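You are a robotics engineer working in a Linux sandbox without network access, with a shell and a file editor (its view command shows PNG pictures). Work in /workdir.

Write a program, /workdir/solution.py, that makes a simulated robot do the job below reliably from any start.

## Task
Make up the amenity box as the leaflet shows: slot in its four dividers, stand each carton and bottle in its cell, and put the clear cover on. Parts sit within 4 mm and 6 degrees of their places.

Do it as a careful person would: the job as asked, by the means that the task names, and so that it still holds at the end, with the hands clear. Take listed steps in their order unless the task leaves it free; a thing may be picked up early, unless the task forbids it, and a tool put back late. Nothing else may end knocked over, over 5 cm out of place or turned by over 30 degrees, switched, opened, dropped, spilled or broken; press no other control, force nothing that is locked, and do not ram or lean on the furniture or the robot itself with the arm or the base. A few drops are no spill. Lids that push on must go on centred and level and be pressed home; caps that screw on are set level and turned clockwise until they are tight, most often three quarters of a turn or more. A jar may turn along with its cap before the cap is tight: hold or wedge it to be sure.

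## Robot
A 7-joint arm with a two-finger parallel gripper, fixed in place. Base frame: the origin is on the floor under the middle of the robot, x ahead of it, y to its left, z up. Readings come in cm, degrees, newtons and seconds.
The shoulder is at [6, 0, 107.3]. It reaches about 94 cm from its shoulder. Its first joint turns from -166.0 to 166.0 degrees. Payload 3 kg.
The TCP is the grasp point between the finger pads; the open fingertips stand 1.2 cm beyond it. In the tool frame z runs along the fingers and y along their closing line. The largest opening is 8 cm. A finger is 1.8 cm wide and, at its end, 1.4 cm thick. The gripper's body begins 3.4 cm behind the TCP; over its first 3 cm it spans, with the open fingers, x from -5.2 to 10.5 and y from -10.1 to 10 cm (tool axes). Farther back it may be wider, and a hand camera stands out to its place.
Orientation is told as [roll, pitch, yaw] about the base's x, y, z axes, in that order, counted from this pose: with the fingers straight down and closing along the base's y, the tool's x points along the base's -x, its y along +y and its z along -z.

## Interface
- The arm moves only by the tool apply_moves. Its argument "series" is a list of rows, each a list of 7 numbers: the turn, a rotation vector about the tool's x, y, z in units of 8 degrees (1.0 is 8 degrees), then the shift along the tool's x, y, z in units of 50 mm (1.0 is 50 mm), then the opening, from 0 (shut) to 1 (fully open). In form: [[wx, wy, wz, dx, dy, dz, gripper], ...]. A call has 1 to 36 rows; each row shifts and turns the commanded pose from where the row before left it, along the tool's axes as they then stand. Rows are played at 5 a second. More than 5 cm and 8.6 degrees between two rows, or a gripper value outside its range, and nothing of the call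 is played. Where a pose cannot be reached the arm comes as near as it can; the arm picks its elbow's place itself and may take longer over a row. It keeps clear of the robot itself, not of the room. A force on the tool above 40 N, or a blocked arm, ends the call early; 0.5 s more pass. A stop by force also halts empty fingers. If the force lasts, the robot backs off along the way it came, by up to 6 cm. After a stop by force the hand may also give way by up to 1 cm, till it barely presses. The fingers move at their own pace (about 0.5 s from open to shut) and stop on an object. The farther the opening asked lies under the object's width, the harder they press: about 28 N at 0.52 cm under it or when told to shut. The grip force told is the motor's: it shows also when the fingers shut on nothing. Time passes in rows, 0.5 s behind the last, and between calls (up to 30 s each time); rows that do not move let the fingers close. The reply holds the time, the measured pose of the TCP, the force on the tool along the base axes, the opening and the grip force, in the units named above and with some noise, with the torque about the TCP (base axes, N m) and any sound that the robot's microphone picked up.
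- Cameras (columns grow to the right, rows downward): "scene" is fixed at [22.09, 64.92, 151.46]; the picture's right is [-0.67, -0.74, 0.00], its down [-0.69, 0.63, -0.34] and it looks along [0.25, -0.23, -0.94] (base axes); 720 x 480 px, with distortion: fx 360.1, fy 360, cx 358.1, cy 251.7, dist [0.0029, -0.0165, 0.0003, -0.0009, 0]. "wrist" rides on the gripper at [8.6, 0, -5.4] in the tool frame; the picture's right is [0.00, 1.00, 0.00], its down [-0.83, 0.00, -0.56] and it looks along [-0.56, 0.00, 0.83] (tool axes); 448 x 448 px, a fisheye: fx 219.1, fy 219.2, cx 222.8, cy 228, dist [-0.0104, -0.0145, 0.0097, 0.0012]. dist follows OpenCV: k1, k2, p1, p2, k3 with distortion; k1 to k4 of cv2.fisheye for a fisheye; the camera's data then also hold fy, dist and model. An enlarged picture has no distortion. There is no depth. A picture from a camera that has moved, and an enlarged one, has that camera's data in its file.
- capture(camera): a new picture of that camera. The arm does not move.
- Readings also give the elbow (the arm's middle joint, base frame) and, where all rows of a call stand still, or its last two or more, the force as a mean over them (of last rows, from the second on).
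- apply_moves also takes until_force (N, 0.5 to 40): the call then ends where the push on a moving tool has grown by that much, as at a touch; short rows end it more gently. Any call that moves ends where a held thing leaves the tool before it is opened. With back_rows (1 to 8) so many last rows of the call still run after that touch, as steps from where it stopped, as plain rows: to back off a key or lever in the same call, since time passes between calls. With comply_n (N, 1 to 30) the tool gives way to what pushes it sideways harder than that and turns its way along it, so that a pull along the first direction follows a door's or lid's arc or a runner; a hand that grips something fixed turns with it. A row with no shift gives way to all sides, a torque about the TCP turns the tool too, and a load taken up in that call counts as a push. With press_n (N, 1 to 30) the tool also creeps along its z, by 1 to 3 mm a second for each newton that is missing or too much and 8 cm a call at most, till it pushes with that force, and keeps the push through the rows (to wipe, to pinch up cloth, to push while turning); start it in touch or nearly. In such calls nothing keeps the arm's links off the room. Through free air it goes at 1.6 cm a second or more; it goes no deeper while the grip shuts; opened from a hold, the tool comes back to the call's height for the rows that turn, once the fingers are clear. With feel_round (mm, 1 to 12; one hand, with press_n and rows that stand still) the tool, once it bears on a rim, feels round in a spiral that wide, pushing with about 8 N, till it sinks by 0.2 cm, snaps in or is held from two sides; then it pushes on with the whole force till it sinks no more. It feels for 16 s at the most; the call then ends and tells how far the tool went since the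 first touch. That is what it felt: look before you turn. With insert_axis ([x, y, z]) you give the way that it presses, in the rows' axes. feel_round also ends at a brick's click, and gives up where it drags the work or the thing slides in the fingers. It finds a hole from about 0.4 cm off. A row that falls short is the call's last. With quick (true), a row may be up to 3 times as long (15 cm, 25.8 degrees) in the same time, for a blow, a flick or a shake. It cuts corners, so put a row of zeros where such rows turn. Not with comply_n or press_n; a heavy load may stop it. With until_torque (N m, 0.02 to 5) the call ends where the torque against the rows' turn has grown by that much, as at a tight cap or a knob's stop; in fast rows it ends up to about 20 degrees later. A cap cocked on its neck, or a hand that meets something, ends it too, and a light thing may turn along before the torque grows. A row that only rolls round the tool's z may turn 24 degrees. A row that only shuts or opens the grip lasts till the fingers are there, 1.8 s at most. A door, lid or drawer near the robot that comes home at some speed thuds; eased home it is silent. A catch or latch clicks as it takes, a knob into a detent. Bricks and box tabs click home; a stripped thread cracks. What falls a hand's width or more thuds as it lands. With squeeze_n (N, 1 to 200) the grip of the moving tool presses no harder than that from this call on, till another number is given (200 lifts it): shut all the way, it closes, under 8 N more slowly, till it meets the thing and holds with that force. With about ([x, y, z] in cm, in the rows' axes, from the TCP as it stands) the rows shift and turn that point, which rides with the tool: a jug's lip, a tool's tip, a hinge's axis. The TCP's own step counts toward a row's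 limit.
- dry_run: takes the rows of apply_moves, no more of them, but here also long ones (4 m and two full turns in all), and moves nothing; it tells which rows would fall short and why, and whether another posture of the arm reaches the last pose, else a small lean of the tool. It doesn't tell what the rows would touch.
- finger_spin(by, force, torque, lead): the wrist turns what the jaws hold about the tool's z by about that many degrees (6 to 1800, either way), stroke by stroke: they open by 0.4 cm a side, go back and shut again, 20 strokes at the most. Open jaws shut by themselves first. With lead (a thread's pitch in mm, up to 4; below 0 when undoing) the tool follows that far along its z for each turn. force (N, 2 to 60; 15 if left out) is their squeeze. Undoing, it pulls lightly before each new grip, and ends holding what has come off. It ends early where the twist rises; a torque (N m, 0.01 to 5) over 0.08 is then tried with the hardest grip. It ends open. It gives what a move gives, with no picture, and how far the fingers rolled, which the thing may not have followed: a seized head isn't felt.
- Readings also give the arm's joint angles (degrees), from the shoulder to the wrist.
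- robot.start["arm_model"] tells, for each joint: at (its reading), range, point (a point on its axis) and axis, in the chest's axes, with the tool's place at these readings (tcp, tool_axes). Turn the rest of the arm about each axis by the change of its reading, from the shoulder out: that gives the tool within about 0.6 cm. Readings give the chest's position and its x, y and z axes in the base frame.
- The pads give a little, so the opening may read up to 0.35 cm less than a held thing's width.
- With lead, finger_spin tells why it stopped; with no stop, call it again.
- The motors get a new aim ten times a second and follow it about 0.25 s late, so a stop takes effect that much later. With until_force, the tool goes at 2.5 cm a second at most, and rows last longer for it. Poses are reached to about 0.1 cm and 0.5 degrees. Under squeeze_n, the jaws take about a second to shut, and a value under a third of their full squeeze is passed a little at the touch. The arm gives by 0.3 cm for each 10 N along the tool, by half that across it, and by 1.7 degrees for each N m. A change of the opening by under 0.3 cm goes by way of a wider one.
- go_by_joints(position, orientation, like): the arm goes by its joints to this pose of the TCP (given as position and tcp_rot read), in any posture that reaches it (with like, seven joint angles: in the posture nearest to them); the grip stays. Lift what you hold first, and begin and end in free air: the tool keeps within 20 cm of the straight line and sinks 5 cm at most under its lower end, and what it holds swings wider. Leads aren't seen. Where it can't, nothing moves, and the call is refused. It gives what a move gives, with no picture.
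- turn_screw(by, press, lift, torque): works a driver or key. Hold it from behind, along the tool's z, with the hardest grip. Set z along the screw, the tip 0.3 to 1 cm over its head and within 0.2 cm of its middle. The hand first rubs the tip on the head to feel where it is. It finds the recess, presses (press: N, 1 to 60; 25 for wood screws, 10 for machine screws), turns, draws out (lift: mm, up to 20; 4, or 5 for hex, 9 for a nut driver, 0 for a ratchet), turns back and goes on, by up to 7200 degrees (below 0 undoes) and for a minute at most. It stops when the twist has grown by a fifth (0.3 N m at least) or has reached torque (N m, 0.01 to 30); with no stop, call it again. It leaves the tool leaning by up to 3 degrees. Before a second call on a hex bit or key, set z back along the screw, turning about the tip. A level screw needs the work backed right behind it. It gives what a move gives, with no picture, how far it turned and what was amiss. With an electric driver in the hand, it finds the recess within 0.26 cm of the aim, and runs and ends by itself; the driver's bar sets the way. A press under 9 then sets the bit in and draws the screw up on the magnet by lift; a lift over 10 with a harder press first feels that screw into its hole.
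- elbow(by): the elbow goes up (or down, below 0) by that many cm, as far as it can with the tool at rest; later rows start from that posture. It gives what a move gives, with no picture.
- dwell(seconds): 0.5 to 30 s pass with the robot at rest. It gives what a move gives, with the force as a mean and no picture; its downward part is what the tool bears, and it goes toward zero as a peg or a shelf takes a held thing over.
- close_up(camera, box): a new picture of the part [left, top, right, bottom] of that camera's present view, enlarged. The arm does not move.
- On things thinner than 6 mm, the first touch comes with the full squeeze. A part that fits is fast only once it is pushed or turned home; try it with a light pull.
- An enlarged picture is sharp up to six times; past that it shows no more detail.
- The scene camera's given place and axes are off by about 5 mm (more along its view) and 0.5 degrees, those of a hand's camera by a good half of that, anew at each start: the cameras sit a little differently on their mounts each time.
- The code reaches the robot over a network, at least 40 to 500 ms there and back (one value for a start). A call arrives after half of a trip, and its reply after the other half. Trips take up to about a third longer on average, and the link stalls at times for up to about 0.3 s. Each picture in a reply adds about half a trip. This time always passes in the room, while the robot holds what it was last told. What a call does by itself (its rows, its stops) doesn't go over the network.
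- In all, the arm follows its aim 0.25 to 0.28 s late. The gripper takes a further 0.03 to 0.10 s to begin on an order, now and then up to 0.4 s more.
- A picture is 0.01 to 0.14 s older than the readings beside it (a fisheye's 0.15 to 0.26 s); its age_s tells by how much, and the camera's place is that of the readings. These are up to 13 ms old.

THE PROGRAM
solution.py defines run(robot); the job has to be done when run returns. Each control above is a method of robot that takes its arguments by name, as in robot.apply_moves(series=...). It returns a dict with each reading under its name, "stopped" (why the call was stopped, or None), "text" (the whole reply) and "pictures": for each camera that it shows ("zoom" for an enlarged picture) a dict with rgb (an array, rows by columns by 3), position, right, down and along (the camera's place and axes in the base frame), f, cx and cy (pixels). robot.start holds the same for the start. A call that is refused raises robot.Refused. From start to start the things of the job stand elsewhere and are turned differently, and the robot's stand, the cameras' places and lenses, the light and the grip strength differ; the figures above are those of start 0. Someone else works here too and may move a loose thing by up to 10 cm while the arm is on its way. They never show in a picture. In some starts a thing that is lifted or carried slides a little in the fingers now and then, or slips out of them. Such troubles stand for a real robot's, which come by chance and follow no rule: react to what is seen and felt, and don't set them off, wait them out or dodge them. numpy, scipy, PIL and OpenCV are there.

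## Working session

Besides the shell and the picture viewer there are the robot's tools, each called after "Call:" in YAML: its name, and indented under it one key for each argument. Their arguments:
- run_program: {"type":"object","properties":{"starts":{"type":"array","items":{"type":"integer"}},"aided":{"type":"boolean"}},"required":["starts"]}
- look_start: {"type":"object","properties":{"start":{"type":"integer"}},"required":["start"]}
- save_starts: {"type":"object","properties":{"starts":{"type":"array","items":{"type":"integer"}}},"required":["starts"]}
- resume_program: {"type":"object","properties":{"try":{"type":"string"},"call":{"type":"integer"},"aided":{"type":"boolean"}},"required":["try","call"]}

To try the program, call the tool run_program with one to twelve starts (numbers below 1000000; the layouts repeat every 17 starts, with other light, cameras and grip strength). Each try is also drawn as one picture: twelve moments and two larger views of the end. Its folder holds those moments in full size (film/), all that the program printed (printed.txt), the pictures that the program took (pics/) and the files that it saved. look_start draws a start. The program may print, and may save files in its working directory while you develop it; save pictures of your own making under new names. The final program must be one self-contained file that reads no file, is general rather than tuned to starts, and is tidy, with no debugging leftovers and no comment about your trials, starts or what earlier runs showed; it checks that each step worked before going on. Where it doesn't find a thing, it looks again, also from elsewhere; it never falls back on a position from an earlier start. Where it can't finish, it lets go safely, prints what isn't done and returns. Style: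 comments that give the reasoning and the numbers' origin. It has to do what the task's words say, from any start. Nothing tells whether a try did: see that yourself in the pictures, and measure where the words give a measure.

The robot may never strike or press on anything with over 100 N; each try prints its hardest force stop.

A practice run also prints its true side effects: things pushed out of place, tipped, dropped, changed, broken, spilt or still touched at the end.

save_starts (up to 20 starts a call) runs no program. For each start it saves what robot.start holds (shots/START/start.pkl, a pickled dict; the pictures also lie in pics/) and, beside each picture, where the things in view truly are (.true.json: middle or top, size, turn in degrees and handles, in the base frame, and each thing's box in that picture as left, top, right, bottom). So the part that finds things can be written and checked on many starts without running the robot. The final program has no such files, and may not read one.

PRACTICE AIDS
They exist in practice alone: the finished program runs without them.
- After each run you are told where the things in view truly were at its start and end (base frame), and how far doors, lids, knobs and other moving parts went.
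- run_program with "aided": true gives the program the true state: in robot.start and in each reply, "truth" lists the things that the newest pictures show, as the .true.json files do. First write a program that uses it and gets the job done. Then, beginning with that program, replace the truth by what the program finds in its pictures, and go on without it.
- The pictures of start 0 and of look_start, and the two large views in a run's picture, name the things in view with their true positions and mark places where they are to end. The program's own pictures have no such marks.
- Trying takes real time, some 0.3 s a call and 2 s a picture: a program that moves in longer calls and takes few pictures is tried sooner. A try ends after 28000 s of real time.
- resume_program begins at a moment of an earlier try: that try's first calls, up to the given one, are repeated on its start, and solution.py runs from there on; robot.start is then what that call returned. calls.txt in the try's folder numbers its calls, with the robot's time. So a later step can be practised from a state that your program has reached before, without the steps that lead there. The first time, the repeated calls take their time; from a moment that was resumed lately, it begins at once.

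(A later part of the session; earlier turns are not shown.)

```bash
cd /workdir; ls; ls src dev; wc -l src/*
```

```text
__pycache__
dev
log.txt
pics
runs
shots
solution.py
src
start0
dev:
a.png
b.png
bench36.pkl
bench39.pkl
bench41.pkl
bench42.pkl
bench43.pkl
bench44.pkl
bench45.pkl
bench46.pkl
bench47.pkl
bench48.pkl
bench49.pkl
bench50.pkl
box.pkl
box2.pkl
build.sh
cal010.pkl
colours.pkl
dropcases.pkl
e1.py
e10.py
e11.py
e12.py
e13.py
e2.py
e3.py
e4.py
e5.py
e6.py
e7.py
e8.py
e9.py
ed.py
h.py
lay.py
lib.py
log.txt
m1.py
m2.py
m3.py
mini.py
model.py
mont.py
ortho.py
ov.py
ov0.png
ov1.png
ov2.png
sh.py
shots.py
src_v1
st.py
t1.py
t10.py
t11.py
t12.py
t13.py
t14.py
t15.py
t16.py
t17.py
t18.py
t19.py
t2.py
t20.py
t21.py
t22.py
t23.py
t24.py
t25.py
t26.py
t27.py
t28.py
t3.py
t30.py
t31.py
t32.py
t33.py
t34.py
t35.py
t36.py
t37.py
t38.py
t4.py
t5.py
t6.py
t7.py
t8.py
t9.py
top.py
u.py

src:
10_geometry.py
20_shape.py
25_parts.py
30_view.py
35_search.py
37_fallen.py
40_arm.py
50_bench.py
60_plan.py
70_hand.py
80_main.py
   79 src/10_geometry.py
  121 src/20_shape.py
   82 src/25_parts.py
  239 src/30_view.py
  172 src/35_search.py
   76 src/37_fallen.py
  155 src/40_arm.py
  299 src/50_bench.py
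  272 src/60_plan.py
  211 src/70_hand.py
   60 src/80_main.py
 1766 total
```

```bash
cd /workdir; cat src/00* src/10_geometry* src/20_shape* src/25_parts*
```

```text
import collections
import contextlib
import functools
import itertools

import cv2
import numpy as np
from scipy import ndimage
from scipy.optimize import least_squares
from scipy.spatial.transform import Rotation

# ----------------------------------------------------------------------------------------------
# Poses: 4x4 matrices, lengths in cm, angles in degrees unless a name says otherwise.
# ----------------------------------------------------------------------------------------------

X, Y, Z = np.eye(3)
inverse = np.linalg.inv
rng = np.random.default_rng(0)


def pose(position=(0, 0, 0), axes=None):
    T = np.eye(4)
    T[:3, 3] = position
    if axes is not None:
        T[:3, :3] = axes
    return T


def shift(x=0.0, y=0.0, z=0.0):
    return pose((x, y, z))


def turn(axis, degrees):
    return pose(axes=Rotation.from_rotvec(np.radians(degrees) * np.asarray(axis, float)).as_matrix())


def twist(v):
    """The pose for a shift v[:3] and a rotation vector v[3:] (radians)."""
    return pose(v[:3], cv2.Rodrigues(np.asarray(v[3:], float))[0])


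def untwist(T):
    return np.r_[T[:3, 3], Rotation.from_matrix(T[:3, :3]).as_rotvec()]


def apply(T, points):
    return np.asarray(points, float) @ T[:3, :3].T + T[:3, 3]


def unit(v):
    return v / np.maximum(np.linalg.norm(v, axis=-1, keepdims=True), 1e-9)


def wrap(degrees, period=360.0):
    return (degrees + period / 2) % period - period / 2


def heading(v):
    return np.degrees(np.arctan2(v[..., 1], v[..., 0]))


def angle(a, b):
    return float(np.degrees(np.arccos(np.clip(unit(np.asarray(a, float)) @ unit(np.asarray(b, float)), -1, 1))))


def gap(A, B):
    """Distance and angle between two poses."""
    v = untwist(inverse(A) @ B)
    return float(np.linalg.norm(v[:3])), float(np.degrees(np.linalg.norm(v[3:])))


def between(A, B, share):
    """The pose that far along the straight line and the shortest turn from A to B."""
    return A @ twist(share * untwist(inverse(A) @ B))


def spread(*axes):
    """All combinations of the given values, one to a row."""
    return np.stack(np.meshgrid(*axes, indexing="ij"), -1).reshape(-1, len(axes))
# ----------------------------------------------------------------------------------------------
# Shapes: solids made of blocks and of cylinders on their z axis, with sample points on the edges.
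# ----------------------------------------------------------------------------------------------

ROUNDING = 0.05  # radius of the parts' edges, as measured in close-ups


def block(x, y, z):
    """A block from three ranges; a single number stands for a width centred on zero."""
    return np.array([(-v / 2, v / 2) if np.isscalar(v) else sorted(v) for v in (x, y, z)], float).T


class Shape:
    def __init__(self, blocks=(), cylinders=(), stripes=(), clear=False, floor=None, pitch=0.9):
        """cylinders: (radius, bottom, top); stripes: printed rectangles, as blocks without height;
        clear: the blocks hide nothing; floor: edges at this height are left out, since the contact
        shadow blurs them."""
        self.blocks = np.array(blocks, float).reshape(-1, 2, 3)
        self.cylinders = list(cylinders)
        self.clear = clear
        round_hulls = [block(a * r, b * r, (z0, z1)) for r, z0, z1 in cylinders for a, b in ((2, 1), (1, 2), (1.6, 1.6))]
        self.hulls = np.array(list(self.blocks) + round_hulls)
        self.low, self.high = self.hulls[:, 0].min(0), self.hulls[:, 1].max(0)
        self.middle, self.size = (self.low + self.high) / 2, self.high - self.low
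        self.corners = spread(*zip(self.low, self.high))
        self.lever = np.hypot(np.roll(self.size, 1), np.roll(self.size, 2)) / 2  # of its corners, about each axis
        self.core = self.blocks[0].mean(0) if len(self.blocks) else self.middle  # the middle, ribs and knob aside
        rows = [row for b in self.blocks for row in self._block_edges(b, pitch)]
        rows += [row for c in cylinders for row in self._rims(*c)]
        rows = [r for r in rows if self._exposed(r[0], r[2], r[3]) and (floor is None or r[0][2] > floor + 0.01)]
        for low, high in stripes:
            for y in (low[1], high[1]):
                rows += [(np.array([x, y, high[2]]), X, Z, Z, half) for x, half in self._cuts(low[0], high[0], pitch)]
        self.point, self.tangent, self.face_a, self.face_b, self.half = map(np.array, zip(*rows))

    @staticmethod
    def _cuts(start, end, pitch):
        """Middles and half lengths of the pieces of an edge; its rounded ends are left out."""
        start, end = start + 0.08, end - 0.08
        n = max(1, round((end - start) / pitch))
        half = (end - start) / n / 2
        return [(start + (2 * i + 1) * half, half) for i in range(n)]

    def _block_edges(self, limits, pitch):
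        for along in range(3):
            a, b = (along + 1) % 3, (along + 2) % 3
            for i, j in itertools.product((0, 1), repeat=2):
                for place, half in self._cuts(*limits[:, along], pitch):
                    p = np.zeros(3)
                    p[[along, a, b]] = place, limits[i, a], limits[j, b]
                    yield p, np.eye(3)[along], np.eye(3)[a] * (2 * i - 1), np.eye(3)[b] * (2 * j - 1), half

    @staticmethod
    def _rims(radius, bottom, top, n=20):
        for a in np.arange(n) * 2 * np.pi / n:
            out = np.array([np.cos(a), np.sin(a), 0])
            for z, sign in ((bottom, -1), (top, 1)):
                yield radius * out + z * Z, np.cross(Z, out), out, sign * Z, 0.1 * radius

    def _exposed(self, p, a, b):
        """False for an edge that lies against another solid of the shape."""
        return not self.contains(p + 0.03 * np.array([a + b, a - b, b - a])).any()

    def contains(self, points, margin=0.0):
        p = points[:, None]
        inside = ((p > self.blocks[:, 0] - margin) & (p < self.blocks[:, 1] + margin)).all(2).any(1)
        for r, z0, z1 in self.cylinders:
            inside |= ((np.hypot(points[:, 0], points[:, 1]) < r + margin)
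                       & (points[:, 2] > z0 - margin) & (points[:, 2] < z1 + margin))
        return inside

    def entry(self, eye, points, margin, opaque=False):
        """How far along the rays from eye to the points (all in its frame) they meet the shape, grown by margin:
        1 at the point, and infinite if they miss. A clear shape's blocks count only if taken as opaque."""
        def slabs(blocks, rays):
            t0, t1 = ((blocks[:, i] + grow - eye) / rays[:, None] for i, grow in enumerate((-margin, margin)))
            return np.minimum(t0, t1).max(2), np.maximum(t0, t1).min(2)

        rays, first = points - eye, np.full(len(points), np.inf)
        rays = np.where(np.abs(rays) < 1e-9, 1e-9, rays)
        near = np.less(*slabs(np.array([[self.low, self.high]]), rays))[:, 0]
        rays = rays[near]
        spans = [slabs(self.blocks if opaque or not self.clear else self.blocks[:0], rays)]
        for r, z0, z1 in self.cylinders:
            a, b = (rays[:, :2] ** 2).sum(1), rays[:, :2] @ eye[:2]
            root = np.sqrt(np.maximum(b * b - a * (eye[:2] @ eye[:2] - (r + margin) ** 2), 0))
            enter, leave = slabs(block(99, 99, (z0, z1))[None], rays)
            spans.append((np.maximum(((-b - root) / a)[:, None], enter), np.minimum(((-b + root) / a)[:, None], leave)))
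        enter, leave = map(np.hstack, zip(*spans))
        first[near] = np.where((enter < leave) & (leave > 0), enter, np.inf).min(1)
        return first

    def hides(self, eye, points, margin):
        return self.entry(eye, points, margin) < 1

    def edges(self, eye):
        """Points, tangents and half lengths of the edge pieces that show from eye."""
        sight = unit(eye - self.point)
        see_a, see_b = (sight * self.face_a).sum(1), (sight * self.face_b).sum(1)
        # A rounded edge shows as a crease halfway round its fillet, or as an outline where the sight grazes it.
        middle = unit(self.face_a + self.face_b)
        graze = unit(np.cross(self.tangent, sight))
        graze *= np.sign((graze * middle).sum(1))[:, None]
        bulge = np.where(((see_a > 0) & (see_b > 0))[:, None], middle, graze)
        printed = (self.face_a * self.face_b).sum(1) > 0.5
        point = self.point + ROUNDING * (bulge - self.face_a - self.face_b) * ~printed[:, None]
        # The crease before a face that is barely seen would be mistaken for the outline just behind it.
        faint = (np.minimum(see_a, see_b) > 0) & (np.minimum(see_a, see_b) < 0.1)
        index = np.flatnonzero(self.clear | ((np.maximum(see_a, see_b) > 0) & ~faint))
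        point, tangent, half = [point[index]], [self.tangent[index]], [self.half[index]]
        reach = np.hypot(eye[0], eye[1])
        for r, z0, z1 in self.cylinders:
            if reach > 1.2 * r:
                for sign, (z, h) in itertools.product((1, -1), self._cuts(z0, z1, 0.4)):
                    a = np.arctan2(eye[1], eye[0]) + sign * np.arccos(r / reach)
                    point.append([[r * np.cos(a), r * np.sin(a), z]])
                    tangent.append([Z])
                    half.append([h])
        point, tangent, half = np.concatenate(point), np.concatenate(tangent), np.concatenate(half)
        shown = ~self.hides(eye, point, -ROUNDING * 0.9)
        return point[shown], tangent[shown], half[shown]
# ----------------------------------------------------------------------------------------------
# The kit. Sizes were measured by fitting blocks to close-ups from many sides. Each part's frame
# has its origin under its middle, x along its length and z up.
# ----------------------------------------------------------------------------------------------

BASE, FLOOR, RIM = 1.0, 1.2, 3.4  # heights of the box's base plate, of the floor inside and of its walls
INNER_X, INNER_Y = 9.6, 4.0  # half its inner length and width; the front, with the short cells, is -y
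WALL = 0.5
PLAIN_Y, GROOVED_Y = 1.73, -0.72  # slots of the long dividers
SHORT_XS = (-3.65, 3.05)  # slots of the short dividers
PARTITION_X = 6.5  # the low fixed wall between the bottles
SLOT, RIB = 0.47, 0.31  # width of a slot; width and depth of the ribs that form it
SHEET, SHEET_HEIGHT = 0.4, 3.2  # thickness and height of the dividers
RACK_FLOOR, CLIP_TOP = 0.6, 1.6
CLIPS = [shift(s * x, y, RACK_FLOOR) for x, y in ((7.0, 3.5), (7.0, 0.0), (5.0, -3.5)) for s in (1, -1)]
TIP = 1.2  # how far the fingertips stand beyond the TCP
FULL_OPENING = 8.0


def rib_pair(middle):
    return [(middle + s * SLOT / 2, middle + s * (SLOT / 2 + RIB)) for s in (1, -1)]


def box_shape():
    up = (BASE, RIM)
    blocks = [block(22.9, 11.25, (0, BASE)), block(2 * INNER_X, 2 * INNER_Y, (BASE, FLOOR)),
              block((PARTITION_X - 0.15, PARTITION_X + 0.15), (-INNER_Y, -1.05), (BASE, 2.6))]
    for s in (1, -1):
        blocks.append(block(2 * (INNER_X + WALL), (s * INNER_Y, s * (INNER_Y + WALL)), up))
        blocks.append(block((s * INNER_X, s * (INNER_X + WALL)), 2 * INNER_Y, up))
        blocks += [block((s * INNER_X, s * (INNER_X - 0.3)), y, up) for y in rib_pair(PLAIN_Y) + rib_pair(GROOVED_Y)]
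    blocks += [block(x, (-INNER_Y, 0.3 - INNER_Y), up) for middle in SHORT_XS for x in rib_pair(middle)]
    return Shape(blocks, floor=0)


def divider_shape(length, grooves=()):
    up = (0, SHEET_HEIGHT)
    ribs = [block(x, (-SHEET / 2 - 0.3, -SHEET / 2), up) for middle in grooves for x in rib_pair(middle)]
    return Shape([block(length, SHEET, up)] + ribs, pitch=min(0.6, length / 9))


def carton_shape(length, width, height):
    return Shape([block(length, width, (0, height))], stripes=[block(length, 0.18 * width, (height, height))], pitch=0.7)


def rack_shape():
    return Shape([block(20.0, 10.0, (0, RACK_FLOOR))]
                 + [block((x - 0.93, x + 0.93), (y + s * 0.26, y + s * 0.9), (RACK_FLOOR, CLIP_TOP))
                    for x, y, _ in (T[:3, 3] for T in CLIPS) for s in (1, -1)], floor=0)


BOX = box_shape()
PLAIN, GROOVED, SHORT = divider_shape(19.12), divider_shape(19.12, SHORT_XS), divider_shape(3.0)
DENTAL, SHOWER_CAP, SEWING_KIT = carton_shape(18.3, 1.8, 4.0), carton_shape(5.5, 2.3, 4.6), carton_shape(6.1, 2.3, 4.6)
CARTONS = DENTAL, SHOWER_CAP, SEWING_KIT
BOTTLE = Shape(cylinders=[(1.33, 0, 3.92), (1.05, 3.92, 5.9)])
COVER = Shape([block(21.0, 9.8, (0, 6.77))], [(0.66, 6.77, 7.63), (1.17, 7.63, 8.8)], clear=True)
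RACK = rack_shape()
IN_RACK = [shift(x, y, RACK_FLOOR) for x, y in ((0, 3.5), (0, 0), (-5, -3.5), (5, -3.5))]  # the four dividers, in order
FULL_RACK = Shape([*RACK.blocks, *[b + T[:3, 3] for s, T in zip((PLAIN, GROOVED, SHORT, SHORT), IN_RACK) for b in s.blocks]], floor=0)
# An A3 board; its frame has the origin in the middle of its lower edge, z up the face and y into it.
LEAFLET = Shape([block(42.0, (0, 0.3), (0, 29.7))], pitch=3.0)
LEAFLET_LEAN = 15.0
# What to keep clear of: 3 mm more in front for the doubt in its place, and its prop behind.
LEAFLET_BULK = np.array([block(42.6, (-0.3, 0.3), (0, 30)), block(20.0, (0, 12), (0, 22))])


def hand_blocks(opening):
    """The hand in the tool's frame, within the sizes given for it, as the scene camera shows it from the side:
    the body, the block on its back, the camera with its bracket, the wrist, and last the tapering fingers."""
    blocks = [block(5.4, 20.2, (-10.0, -3.4)), block((-5.3, 0), 4.4, (-8.7, -4.7)), block((7.0, 10.5), 4.6, (-6.4, -5.0)),
              block((0, 11.4), 4.6, (-10.5, -6.4)), block(11.0, 11.0, (-30.0, -10.0))]
    for s in (1, -1):
        pad = s * opening / 2
        blocks += [block(1.8, (pad, pad + s * 1.4), (-0.6, TIP)), block(2.1, (pad + s * 0.3, pad + s * 2.6), (-3.4, -0.6))]
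    return np.array(blocks)


@functools.lru_cache(maxsize=None)
def hand_shape(opening):
    """What of the hand stands in its own camera's way: the fingers, and the body as far as its rounded edge shows."""
    return Shape([block((-3.2, 1.4), 20.2, (-10.0, -3.4)), *hand_blocks(opening)[-4:]], pitch=50)cat: 'src/00*': No such file or directory
```

```bash
cd /workdir; cat src/30_view.py src/35_search.py
```

```text
# ----------------------------------------------------------------------------------------------
# Pictures, and the fit of a shape's edges to them.
# ----------------------------------------------------------------------------------------------


# Colours as log(red/green) and log(blue/green), which shadows leave alone, less those of the dresser's top,
# with the radius that holds nine tenths of their pixels. Read off the parts under a dozen lights.
COLOURS = dict(wood=(0.0, 0.0, 0.11), blue=(-0.66, 0.48, 0.26), green=(-0.66, -0.05, 0.22), pink=(0.0, 0.25, 0.12),
               orange=(0.02, -0.36, 0.11), tan=(-0.03, -0.23, 0.12), yellow=(-0.22, -0.21, 0.12),
               brass=(-0.19, -0.46, 0.12), white=(-0.37, 0.14, 0.1), grey=(-0.31, 0.04, 0.14), misty=(-0.27, 0.11, 0.11))


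class Mount:
    """How a camera truly sits, relative to the place and axes that it reports, and its colour cast."""

    def __init__(self):
        self.fix = np.eye(4)
        self.wood = np.array([0.43, -0.26])  # the dresser's colour in a camera without a cast

    def balance(self, views):
        """Follows the dresser's colour, the commonest one near the usual, to where it lies in these views."""
        tints = np.concatenate([v.tint[::4, ::4].reshape(-1, 2) for v in views])
        for width in (0.08, 0.06, 0.05, 0.04, 0.04):
            weights = np.exp(-0.5 * ((tints - self.wood) ** 2).sum(1) / width ** 2) + 1e-12
            self.wood = weights @ tints / weights.sum()


class View:
    def __init__(self, picture, mount, hand=None, opening=None):
        """hand, opening: the tool's pose and the jaws' width, for a picture from the wrist."""
        self.rgb, self.mount, self.hand, self.opening = picture["rgb"], mount, hand, opening
        axes = np.array([picture["right"], picture["down"], picture["along"]]).T
        self.told = pose(picture["position"], Rotation.from_matrix(axes).as_matrix())
        self.focal = np.array([picture["f"], picture.get("fy", picture["f"])], float)
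        self.centre = np.array([picture["cx"], picture["cy"]], float)
        self.model = picture.get("model")
        self.dist = np.asarray(picture.get("dist", ()), float)
        self.size = np.array(self.rgb.shape[1::-1])
        self.smooth = cv2.GaussianBlur(self.rgb.astype(np.float32) + 12, (0, 0), 0.7)  # 12 tames dark grain in ratios
        self.tint = np.log(self.smooth[..., ::2] / self.smooth[..., 1:2])

    @property
    def pose(self):
        return self.told @ self.mount.fix

    def pixels(self, points):
        """Pixels of points given in the camera's frame."""
        xy, z = points[..., :2], points[..., 2:]
        if self.model == "fisheye":
            r = np.maximum(np.linalg.norm(xy, axis=-1, keepdims=True), 1e-9)
            a = np.minimum(np.arctan2(r, z), 1.5)
            xy = xy / r * a * np.polyval(np.r_[self.dist[::-1], 1], a * a)
        else:
            xy = xy / np.maximum(z, 1e-3)
            if self.model:
                k1, k2, p1, p2, k3 = self.dist
                r2 = np.minimum((xy ** 2).sum(-1, keepdims=True), 3.0)  # the polynomial folds back farther out
                xy = (xy * (1 + r2 * (k1 + r2 * (k2 + r2 * k3))) + r2 * [p2, p1]
                      + 2 * xy * (xy @ [p2, p1])[..., None])
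        return xy * self.focal + self.centre

    def project(self, points):
        return self.pixels(apply(inverse(self.pose), points))

    def inside(self, pixels, border=2):
        ok = ((pixels >= border) & (pixels <= self.size - 1 - border)).all(-1)
        if self.model == "fisheye":  # the lens's picture is a disc that just fits the frame
            ok &= np.linalg.norm(pixels - self.size / 2, axis=-1) < self.size[0] / 2 - border
        return ok

    def sample(self, image, pixels):
        flat = pixels.reshape(-1, 2).astype(np.float32)
        # remap takes no more than 32766 rows or columns
        grid = np.resize(flat, (-(-len(flat) // 512), 512, 2))
        out = cv2.remap(image, grid, None, cv2.INTER_LINEAR, borderMode=cv2.BORDER_REPLICATE)
        return out.reshape((-1,) + image.shape[2:])[:len(flat)].reshape(pixels.shape[:-1] + image.shape[2:])

    def likeness(self, colours, pixels):
        """From 0 to 1, how like one of the colours each pixel is."""
        tint = self.sample(self.tint, pixels) - self.mount.wood
        return np.max([1 / (1 + (((tint - COLOURS[c][:2]) ** 2).sum(-1) / COLOURS[c][2] ** 2) ** 2) for c in colours], 0)

    def free(self):
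        """A mask of the pixels that the hand leaves free, for when there are too many points to trace."""
        mask = np.ones(self.rgb.shape[:2], np.float32)
        if self.hand is not None:
            for low, high in hand_shape(round(self.opening, 1)).blocks:
                cuts = np.linspace(low[1], high[1], 9)  # in slices, as the fisheye bends long edges
                for ends in zip(cuts, cuts[1:]):
                    outline = self.project(apply(self.hand, spread((low[0], high[0]), ends, (max(low[2], -5), high[2]))))
                    cv2.fillConvexPoly(mask, cv2.convexHull(np.clip(outline, -9000, 9000).astype(np.int32)), 0)
        return mask

    def shows(self, points, others=(), margin=0.1):
        """Which points are in the picture, and behind neither the hand nor the other (shape, pose) pairs."""
        eye = self.pose[:3, 3]
        ok = self.inside(self.project(points))
        solids = list(others)
        if self.hand is not None:
            solids.append((hand_shape(round(self.opening, 1)), self.hand))
        for shape, T in solids:
            back = inverse(T)
            ok[ok] = ~shape.hides(apply(back, eye), apply(back, points[ok]), margin)
        return ok


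class Track:
    """The edges found in one view within reach (cm) of where a shape at pose T would show its own."""

    STEPS = 4  # candidate edges kept for each piece

    def __init__(self, view, shape, T, reach, others=()):
        self.view = view
        to_camera = inverse(view.pose) @ T
        point, tangent, half = shape.edges(inverse(to_camera)[:3, 3])
        shown = view.shows(apply(T, point), others, 0.1 + reach / 4)
        ends = [view.pixels(apply(to_camera, point + s * half[:, None] * tangent)) for s in (-1, 1)]
        length = np.linalg.norm(ends[1] - ends[0], axis=1)
        shown &= length > 1.0
        self.point, self.axis, self.count = point[shown], np.abs(tangent[shown]).argmax(1), int(shown.sum())
        if not self.count:
            return
        along = (ends[1] - ends[0])[shown]
        self.normal = unit(along[:, ::-1] * [1, -1])
        seen = apply(to_camera, self.point)
        middle = view.pixels(seen)
        self.base = (middle * self.normal).sum(1)
        self.scale = view.focal[0] / np.maximum(np.linalg.norm(seen, axis=1) if view.model else seen[:, 2], 1)
        # Profiles across each piece, averaged along it against the grain.
        self.span = int(np.clip(reach * np.median(self.scale), 3, 70)) + 2
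        across = np.arange(-self.span, self.span + 1)
        grid = (middle[:, None, None] + across[:, None, None] * self.normal[:, None, None]
                + np.linspace(-0.4, 0.4, 5)[:, None] * along[:, None, None])
        profile = view.sample(view.smooth, grid).mean(2)
        slope = np.gradient(profile, axis=1)
        strength = np.linalg.norm(slope, axis=2) * view.inside(grid[:, :, 2])
        left, mid, right = strength[:, :-2], strength[:, 1:-1], strength[:, 2:]
        # An edge is placed by its slope, but weighed by the slope's ratio to the brightness, which shadows leave alone.
        contrast = np.linalg.norm(slope / profile, axis=2)[:, 1:-1]
        peak = np.where((mid > left) & (mid >= right) & (left * right > 0), contrast, 0)
        offset = across[1:-1] + 0.5 * (left - right) / np.minimum(left - 2 * mid + right, -1e-9)
        # 0.03 a pixel is about the weakest true edge (a wall's top against its side); grain stays under 0.01.
        self.ridge = peak ** 2 / (peak ** 2 + 0.03 ** 2)
        best = np.argsort(-peak, axis=1)[:, :self.STEPS]
        self.found = self.base[:, None] + np.take_along_axis(offset, best, 1)
        self.weight = np.take_along_axis(self.ridge * np.sqrt(peak / (peak.max(1, keepdims=True) + 1e-9)), best, 1)

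    def across(self, to_camera):
        return (self.view.pixels(apply(to_camera, self.point)) * self.normal).sum(-1)

    def misses(self, across, blur):
        """How far (pixels) each piece is from the edges within about blur (cm), how sure that is, and
        the spread that its miss is judged by."""
        sigma = np.hypot(blur * self.scale, 0.6)
        miss = self.found - across[:, None]
        like = self.weight * np.exp(-0.5 * (miss / sigma[:, None]) ** 2)
        total = like.sum(1)
        return (like * miss).sum(1) / (total + 1e-9), total / (total + 0.15), sigma

    def votes(self, moves, blur):
        """The summed strength of the edges that the pieces fall on, for many sets of moves (pixels) at once."""
        width = max(1.0, blur * np.median(self.scale))
        ridge = ndimage.grey_dilation(self.ridge, size=(1, 2 * int(width / 2) + 1))
        ridge = np.pad(ndimage.gaussian_filter1d(ridge, width / 2, axis=1), ((0, 0), (1, 1)))
        place = np.clip((moves + (self.span + 0.5)).astype(int), 0, ridge.shape[1] - 1)
        return ridge[np.arange(self.count), place].sum(1)


def linearise(tracks, placer, size):
    """Where the tracks' pieces show under the parameters x, as a function, and its slopes at zero;
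    placer(x) gives each track's shape-to-camera pose."""
    def predict(x):
        return [t.across(T) for t, T in zip(tracks, placer(x))]

    at = np.concatenate(predict(np.zeros(size)))
    return predict, np.stack([(np.concatenate(predict(1e-4 * e)) - at) / 1e-4 for e in np.eye(size)], 1)


def adjust(tracks, placer, prior, blurs, mean=0.0):
    """Gauss-Newton for the parameters under which the tracks' edges fit; they are expected within prior
    of mean. The edges are matched ever more narrowly, by blurs (cm). Returns the parameters and, for
    each piece, how surely it found an edge."""
    prior, x = np.maximum(prior, 1e-6), np.zeros(len(prior))
    predict, slopes = linearise(tracks, placer, len(x))
    for blur in np.repeat(blurs, 3):
        miss, sure, sigma = map(np.concatenate, zip(*[t.misses(a, blur) for t, a in zip(tracks, predict(x))]))
        weighted = slopes * (sure / sigma ** 2)[:, None]
        x += np.linalg.solve(weighted.T @ slopes + np.diag(prior ** -2), weighted.T @ miss + (mean - x) / prior ** 2)
    return x, sure


def fit(views, shape, T, spans, others=(), pivot=None):
    """The pose near T at which the shape's edges lie on those in the views, and the share of them that do.
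    spans: how far it may be shifted (cm) along and turned (degrees) about the axes of pivot, a frame
    that is the shape's own if left out."""
    pivot = T if pivot is None else pivot
    held = inverse(pivot) @ T
    corners = apply(held, shape.corners)
    spans = np.r_[spans[:3], np.radians(spans[3:])]
    sways = spans * np.r_[1, 1, 1, [np.linalg.norm(np.cross(e, corners), axis=1).max() for e in (X, Y, Z)]]
    reach, at, share = max(0.3, np.linalg.norm(sways)), pivot, 0.0
    # A grid of poses first, since a shape's many parallel edges would trap a descent; then two descents.
    for reach, blurs in ((reach, None), (max(0.35, reach / 4), (0.1, 0.05)), (0.2, (0.04, 0.02))):
        tracks = [t for t in (Track(v, shape, at @ held, reach, others) for v in views) if t.count]
        if sum(t.count for t in tracks) < 8:
            return T, 0.0
        cameras = [inverse(t.view.pose) @ at for t in tracks]

        def placer(x):
            return [camera @ twist(x) @ held for camera in cameras]

        if blurs:
            x, sure = adjust(tracks, placer, spans / 2, blurs, untwist(inverse(at) @ pivot))
            # The few pieces across a long thing say as much about its place as the many along it.
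            axes = np.concatenate([t.axis for t in tracks])
            share = float(np.average(sure, weights=np.bincount(axes)[axes] ** -0.5))
        else:
            step = 0.08
            while np.prod(2 * (sways // step) + 1) > 6000:
                step *= 1.15
            grid = spread(*[np.arange(-n, n + 1) * span / max(n, 1) for n, span in zip(sways // step, spans)])
            slopes = np.split(linearise(tracks, placer, 6)[1], np.cumsum([t.count for t in tracks]))
            x = grid[np.argmax(sum(t.votes(grid @ s.T, step) for t, s in zip(tracks, slopes)))]
        at = at @ twist(x)
    return at @ held, share


def refit(views, shape, T, narrow, wide, others=(), pivot=None):
    """As fit, for a shape that has most likely stayed put: the wide search has to fit clearly better to be believed."""
    near, far = (fit(views, shape, T, spans, others, pivot) for spans in (narrow, wide))
    return far if far[1] > near[1] + 0.05 else near


def support(views, shape, T, others=()):
    """The number of edge pieces that the views bear out at T, less those they don't. Unlike the share, it
    counts against a pose that turns away ribs or a stripe which do show."""
    tracks = [t for t in (Track(v, shape, T, 0.15, others) for v in views) if t.count]
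    return sum((t.misses(t.base, 0.02)[1] - 0.4).sum() for t in tracks)
# ----------------------------------------------------------------------------------------------
# Things, and the search for them by colour.
# ----------------------------------------------------------------------------------------------


class Thing:
    def __init__(self, name, shape, colours, spots=(), body=None, period=180, place=None, upright=np.eye(4)):
        """body: points that show one of its colours from wherever they are seen, by default a grid through
        its bulk; spots: more such (colours, points); period: the turn about z after which it looks the same;
        place: where it belongs, in the box's frame; upright: how it stands on level ground."""
        if body is None:
            inset = np.minimum(0.3, shape.size / 2.5)
            body = spread(*map(np.linspace, shape.low + inset, shape.high - inset, (7, 2, 2)))
        self.name, self.shape, self.colours, self.period = name, shape, colours, period
        self.marks = [(colours, body), *spots]
        self.place, self.upright = place, upright
        self.pose, self.lost = None, True  # where it was last seen, in the base frame, and whether that is in doubt
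        self.holder = None  # the rack or the box, if it stands in one
        self.packed = False

    def rests(self):
        """The ways it can lie on level ground, each with the number of regrasps from there to upright. A regrasp
        turns it by a right angle about the jaws' closing line, so a long part gets off its side by way of its end."""
        if self.place is None or self.shape is COVER:
            return [(0, self.upright)]
        side = 1 + (self.shape.size[0] > FULL_OPENING)
        tilts = [(0, np.eye(4)), (side, turn(X, 90)), (2 * (self.shape not in (PLAIN, SHORT)), turn(X, 180))]
        if self.shape is not BOTTLE:
            tilts += [(side, turn(X, -90)), (1, turn(Y, 90)), (1, turn(Y, -90))]
        return [(rank, self.grounded(T)) for rank, T in tilts]

    def grounded(self, T):
        """The pose turned as T is, in which it touches the ground with its middle over the origin."""
        T = pose(axes=T[:3, :3]) @ shift(*-self.shape.core)
        return shift(z=-apply(T, self.shape.corners)[:, 2].min()) @ T

    def turned(self, T, how):
        return T @ shift(*self.shape.core) @ how @ shift(*-self.shape.core)

    def alike(self, T):
        """The poses in which it looks just as it does at T."""
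        flips = [np.eye(4)] + [turn(X, 180)] * (self.shape in (PLAIN, SHORT))
        return [self.turned(T, turn(Z, yaw) @ flip) for yaw in range(0, 360, self.period or 15) for flip in flips]

    def lookalikes(self, T):
        """Poses in which it fills about the same space as at T."""
        if self.shape is COVER:
            return [T]
        turns = [np.eye(4), turn(X, 180)] + [turn(Y, 180), turn(Z, 180)] * (self.shape is GROOVED)
        if self.shape in (SHORT, SHOWER_CAP, SEWING_KIT):
            turns += [turn(Y, 90) @ t for t in turns]
        return [self.turned(T, how) for how in turns]

    def swivel(self, T, sway):
        """The turn about the vertical (degrees) that moves its ends by about sway cm, if a turn shows at T."""
        round_and_upright = not self.period and abs(T[2, 2]) > 0.7
        return 0.0 if round_and_upright else float(np.clip(50 * sway / self.shape.size.max(), 1, 12))

    def rim(self):
        """Points on the ground 1 cm round the thing, as it stands upright."""
        corners = apply(self.upright, self.shape.corners)
        foot = corners[corners[:, 2] < corners[:, 2].min() + 3]
        (x0, y0, _), (x1, y1, _) = foot.min(0) - 1, foot.max(0) + 1
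        return np.r_[spread(np.linspace(x0, x1, 6), (y0, y1), [0]), spread((x0, x1), np.linspace(y0, y1, 5)[1:-1], [0])]

    def looks(self, views, T, others=()):
        """From 0 to 1, how well its colours show if it is at T."""
        shares = []
        for colours, points in self.marks:
            points = apply(T, points)
            seen = np.concatenate([v.likeness(colours, v.project(points))[v.shows(points, others)] for v in views])
            shares.append(seen.sum() / (len(seen) + 1))
        return float(np.mean(shares))


def circle(radius, z):
    return np.array([turn(Z, a)[:3, 0] * radius + z * Z for a in range(0, 360, 45)])


def fixtures():
    """The leaflet, the box and the rack."""
    lean = turn(X, -LEAFLET_LEAN)
    apron = apply(inverse(lean), np.r_[spread(np.linspace(-20, 20, 9), [-0.8], [0]), spread((-21.8, 21.8), (0.3, 1.5), [0])])
    margin = np.r_[spread(np.linspace(-20.3, 20.3, 9), [0], (0.7, 2.5)), spread((-20.3, 20.3), [0], (5, 8))]
    tray = np.r_[spread(np.linspace(-11, 11, 7), (-5.2, 0, 5.2), [BASE]), spread((-9.8, 0, 9.8), (-4.2, 4.2), [RIM - 0.2])]
    base = spread(np.linspace(-9.6, 9.6, 7), (-4.6, -1.8, 1.8, 4.6), [RACK_FLOOR])
    return (Thing("leaflet", LEAFLET, ("white",), [(("wood",), apron)], margin, period=360, upright=lean),
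            Thing("box", BOX, ("tan",), body=tray),
            Thing("rack", FULL_RACK, ("yellow",), body=base, period=360))


def parts():
    """What goes into the box, in the leaflet's order, each centred in the slot or cell that the leaflet draws it in."""
    def cell(left, right, front, back):
        return shift((left + right) / 2, (front + back) / 2, FLOOR)

    def bottle(name, left, right):
        spots = [(("white",), circle(0.7, 5.8)), (("yellow",), circle(1.2, 4.1))]
        return Thing(name, BOTTLE, ("white", "yellow"), spots, np.r_[circle(1, 0.5), circle(1, 3)], 0, cell(left, right, *row))

    half, (first, second) = SHEET / 2, SHORT_XS
    row = (-INNER_Y, GROOVED_Y - half)
    return [
        Thing("plain long divider", PLAIN, ("white", "grey"), place=shift(0, PLAIN_Y, FLOOR)),
        Thing("grooved long divider", GROOVED, ("grey",), period=360, place=shift(0, GROOVED_Y, FLOOR)),
        Thing("left short divider", SHORT, ("grey",), place=cell(first, first, *row) @ turn(Z, 90)),
        Thing("right short divider", SHORT, ("grey",), place=cell(second, second, *row) @ turn(Z, 90)),
        Thing("blue dental kit", DENTAL, ("blue",), place=cell(0, 0, PLAIN_Y + half, INNER_Y)),
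        Thing("green dental kit", DENTAL, ("green",), place=cell(0, 0, GROOVED_Y + half, PLAIN_Y - half)),
        Thing("shower cap", SHOWER_CAP, ("pink",), place=cell(-INNER_X, first - half, *row)),
        Thing("sewing kit", SEWING_KIT, ("orange",), place=cell(first + half, second - half, *row)),
        bottle("left bottle", second + half, PARTITION_X - 0.15),
        bottle("right bottle", PARTITION_X + 0.15, INNER_X),
        Thing("cover", COVER, ("misty",), [(("brass",), circle(0.6, 8.7))],
              spread(np.linspace(-10, 10, 7), (-4.4, 4.4), (0.4, 6.4)), place=shift(z=FLOOR)),
    ]


class Plan:
    """A map of the ground round a centre, on which the views are laid at any height."""

    CELL = 0.4

    def __init__(self, views, centre, radius):
        self.views, self.radius, self.centre = views, radius, np.asarray(centre, float)
        steps = np.arange(-radius - 24, radius + 24, self.CELL)  # 24: half the leaflet, the widest thing
        self.points = spread(steps, steps, [0]).reshape(len(steps), len(steps), 3) + self.centre
        self.pixels, self.layers = {}, {}

    def layer(self, colours, height):
        """For each cell, how well the views agree that one of the colours is that high over it."""
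        level = round(height / self.CELL)
        if level not in self.pixels:
            self.pixels[level] = []
            for view in self.views:
                seen = apply(inverse(view.pose), self.points + level * self.CELL * Z).astype(np.float32)
                ok = seen[..., 2] > 0.4 * np.linalg.norm(seen, axis=2)
                pixels = view.pixels(seen[ok]).astype(np.float32)
                free = view.inside(pixels) & (view.sample(view.free, pixels) > 0.5)
                ok[ok] = free
                self.pixels[level].append((ok, pixels[free]))
        if (colours, level) not in self.layers:
            total, count = np.zeros((2, *self.points.shape[:2]), np.float32)
            for view, (ok, pixels) in zip(self.views, self.pixels[level]):
                if len(pixels):
                    total[ok] += view.likeness(colours, pixels)
                    count += ok
            self.layers[colours, level] = total / (count + 0.2)
        return self.layers[colours, level]

    def candidates(self, thing):
        """Yields (score, pose), best first, for the thing standing upright on the ground:
        its colours should fill its bulk, and not the ground round it."""
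        rest = thing.upright
        groups = [(colours, apply(rest, points), 1 / len(thing.marks)) for colours, points in thing.marks]
        first = self.layer(thing.colours, groups[0][1][:, 2].min())
        near = np.linalg.norm(self.points - self.centre, axis=2) < self.radius
        seeds = np.argwhere(near & (ndimage.maximum_filter(first, 7) > 0.4))
        groups.append((thing.colours, thing.rim(), -0.5))
        yaws = np.arange(0, max(thing.period, 1), np.clip(90 / thing.shape.size.max(), 3, 12))
        scores = np.zeros((len(yaws), len(seeds)), np.float32)
        cells = seeds @ [len(first), 1]
        for row, yaw in zip(scores, yaws):
            for colours, points, weight in groups:
                offsets = np.rint(apply(turn(Z, yaw), points)[:, :2] / self.CELL).astype(int) @ [len(first), 1]
                for offset, height in zip(offsets, points[:, 2]):
                    row += weight / len(points) * self.layer(colours, height).take(cells + offset, mode="clip")
        scores, yaws = scores.max(0), yaws[scores.argmax(0)]
        while scores.size and scores.max() > 0.15:
            i = scores.argmax()
            yield float(scores[i]), pose(self.points[tuple(seeds[i])]) @ turn(Z, yaws[i]) @ rest
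            scores[np.linalg.norm(seeds - seeds[i], axis=1) * self.CELL < 2.0] = 0
```

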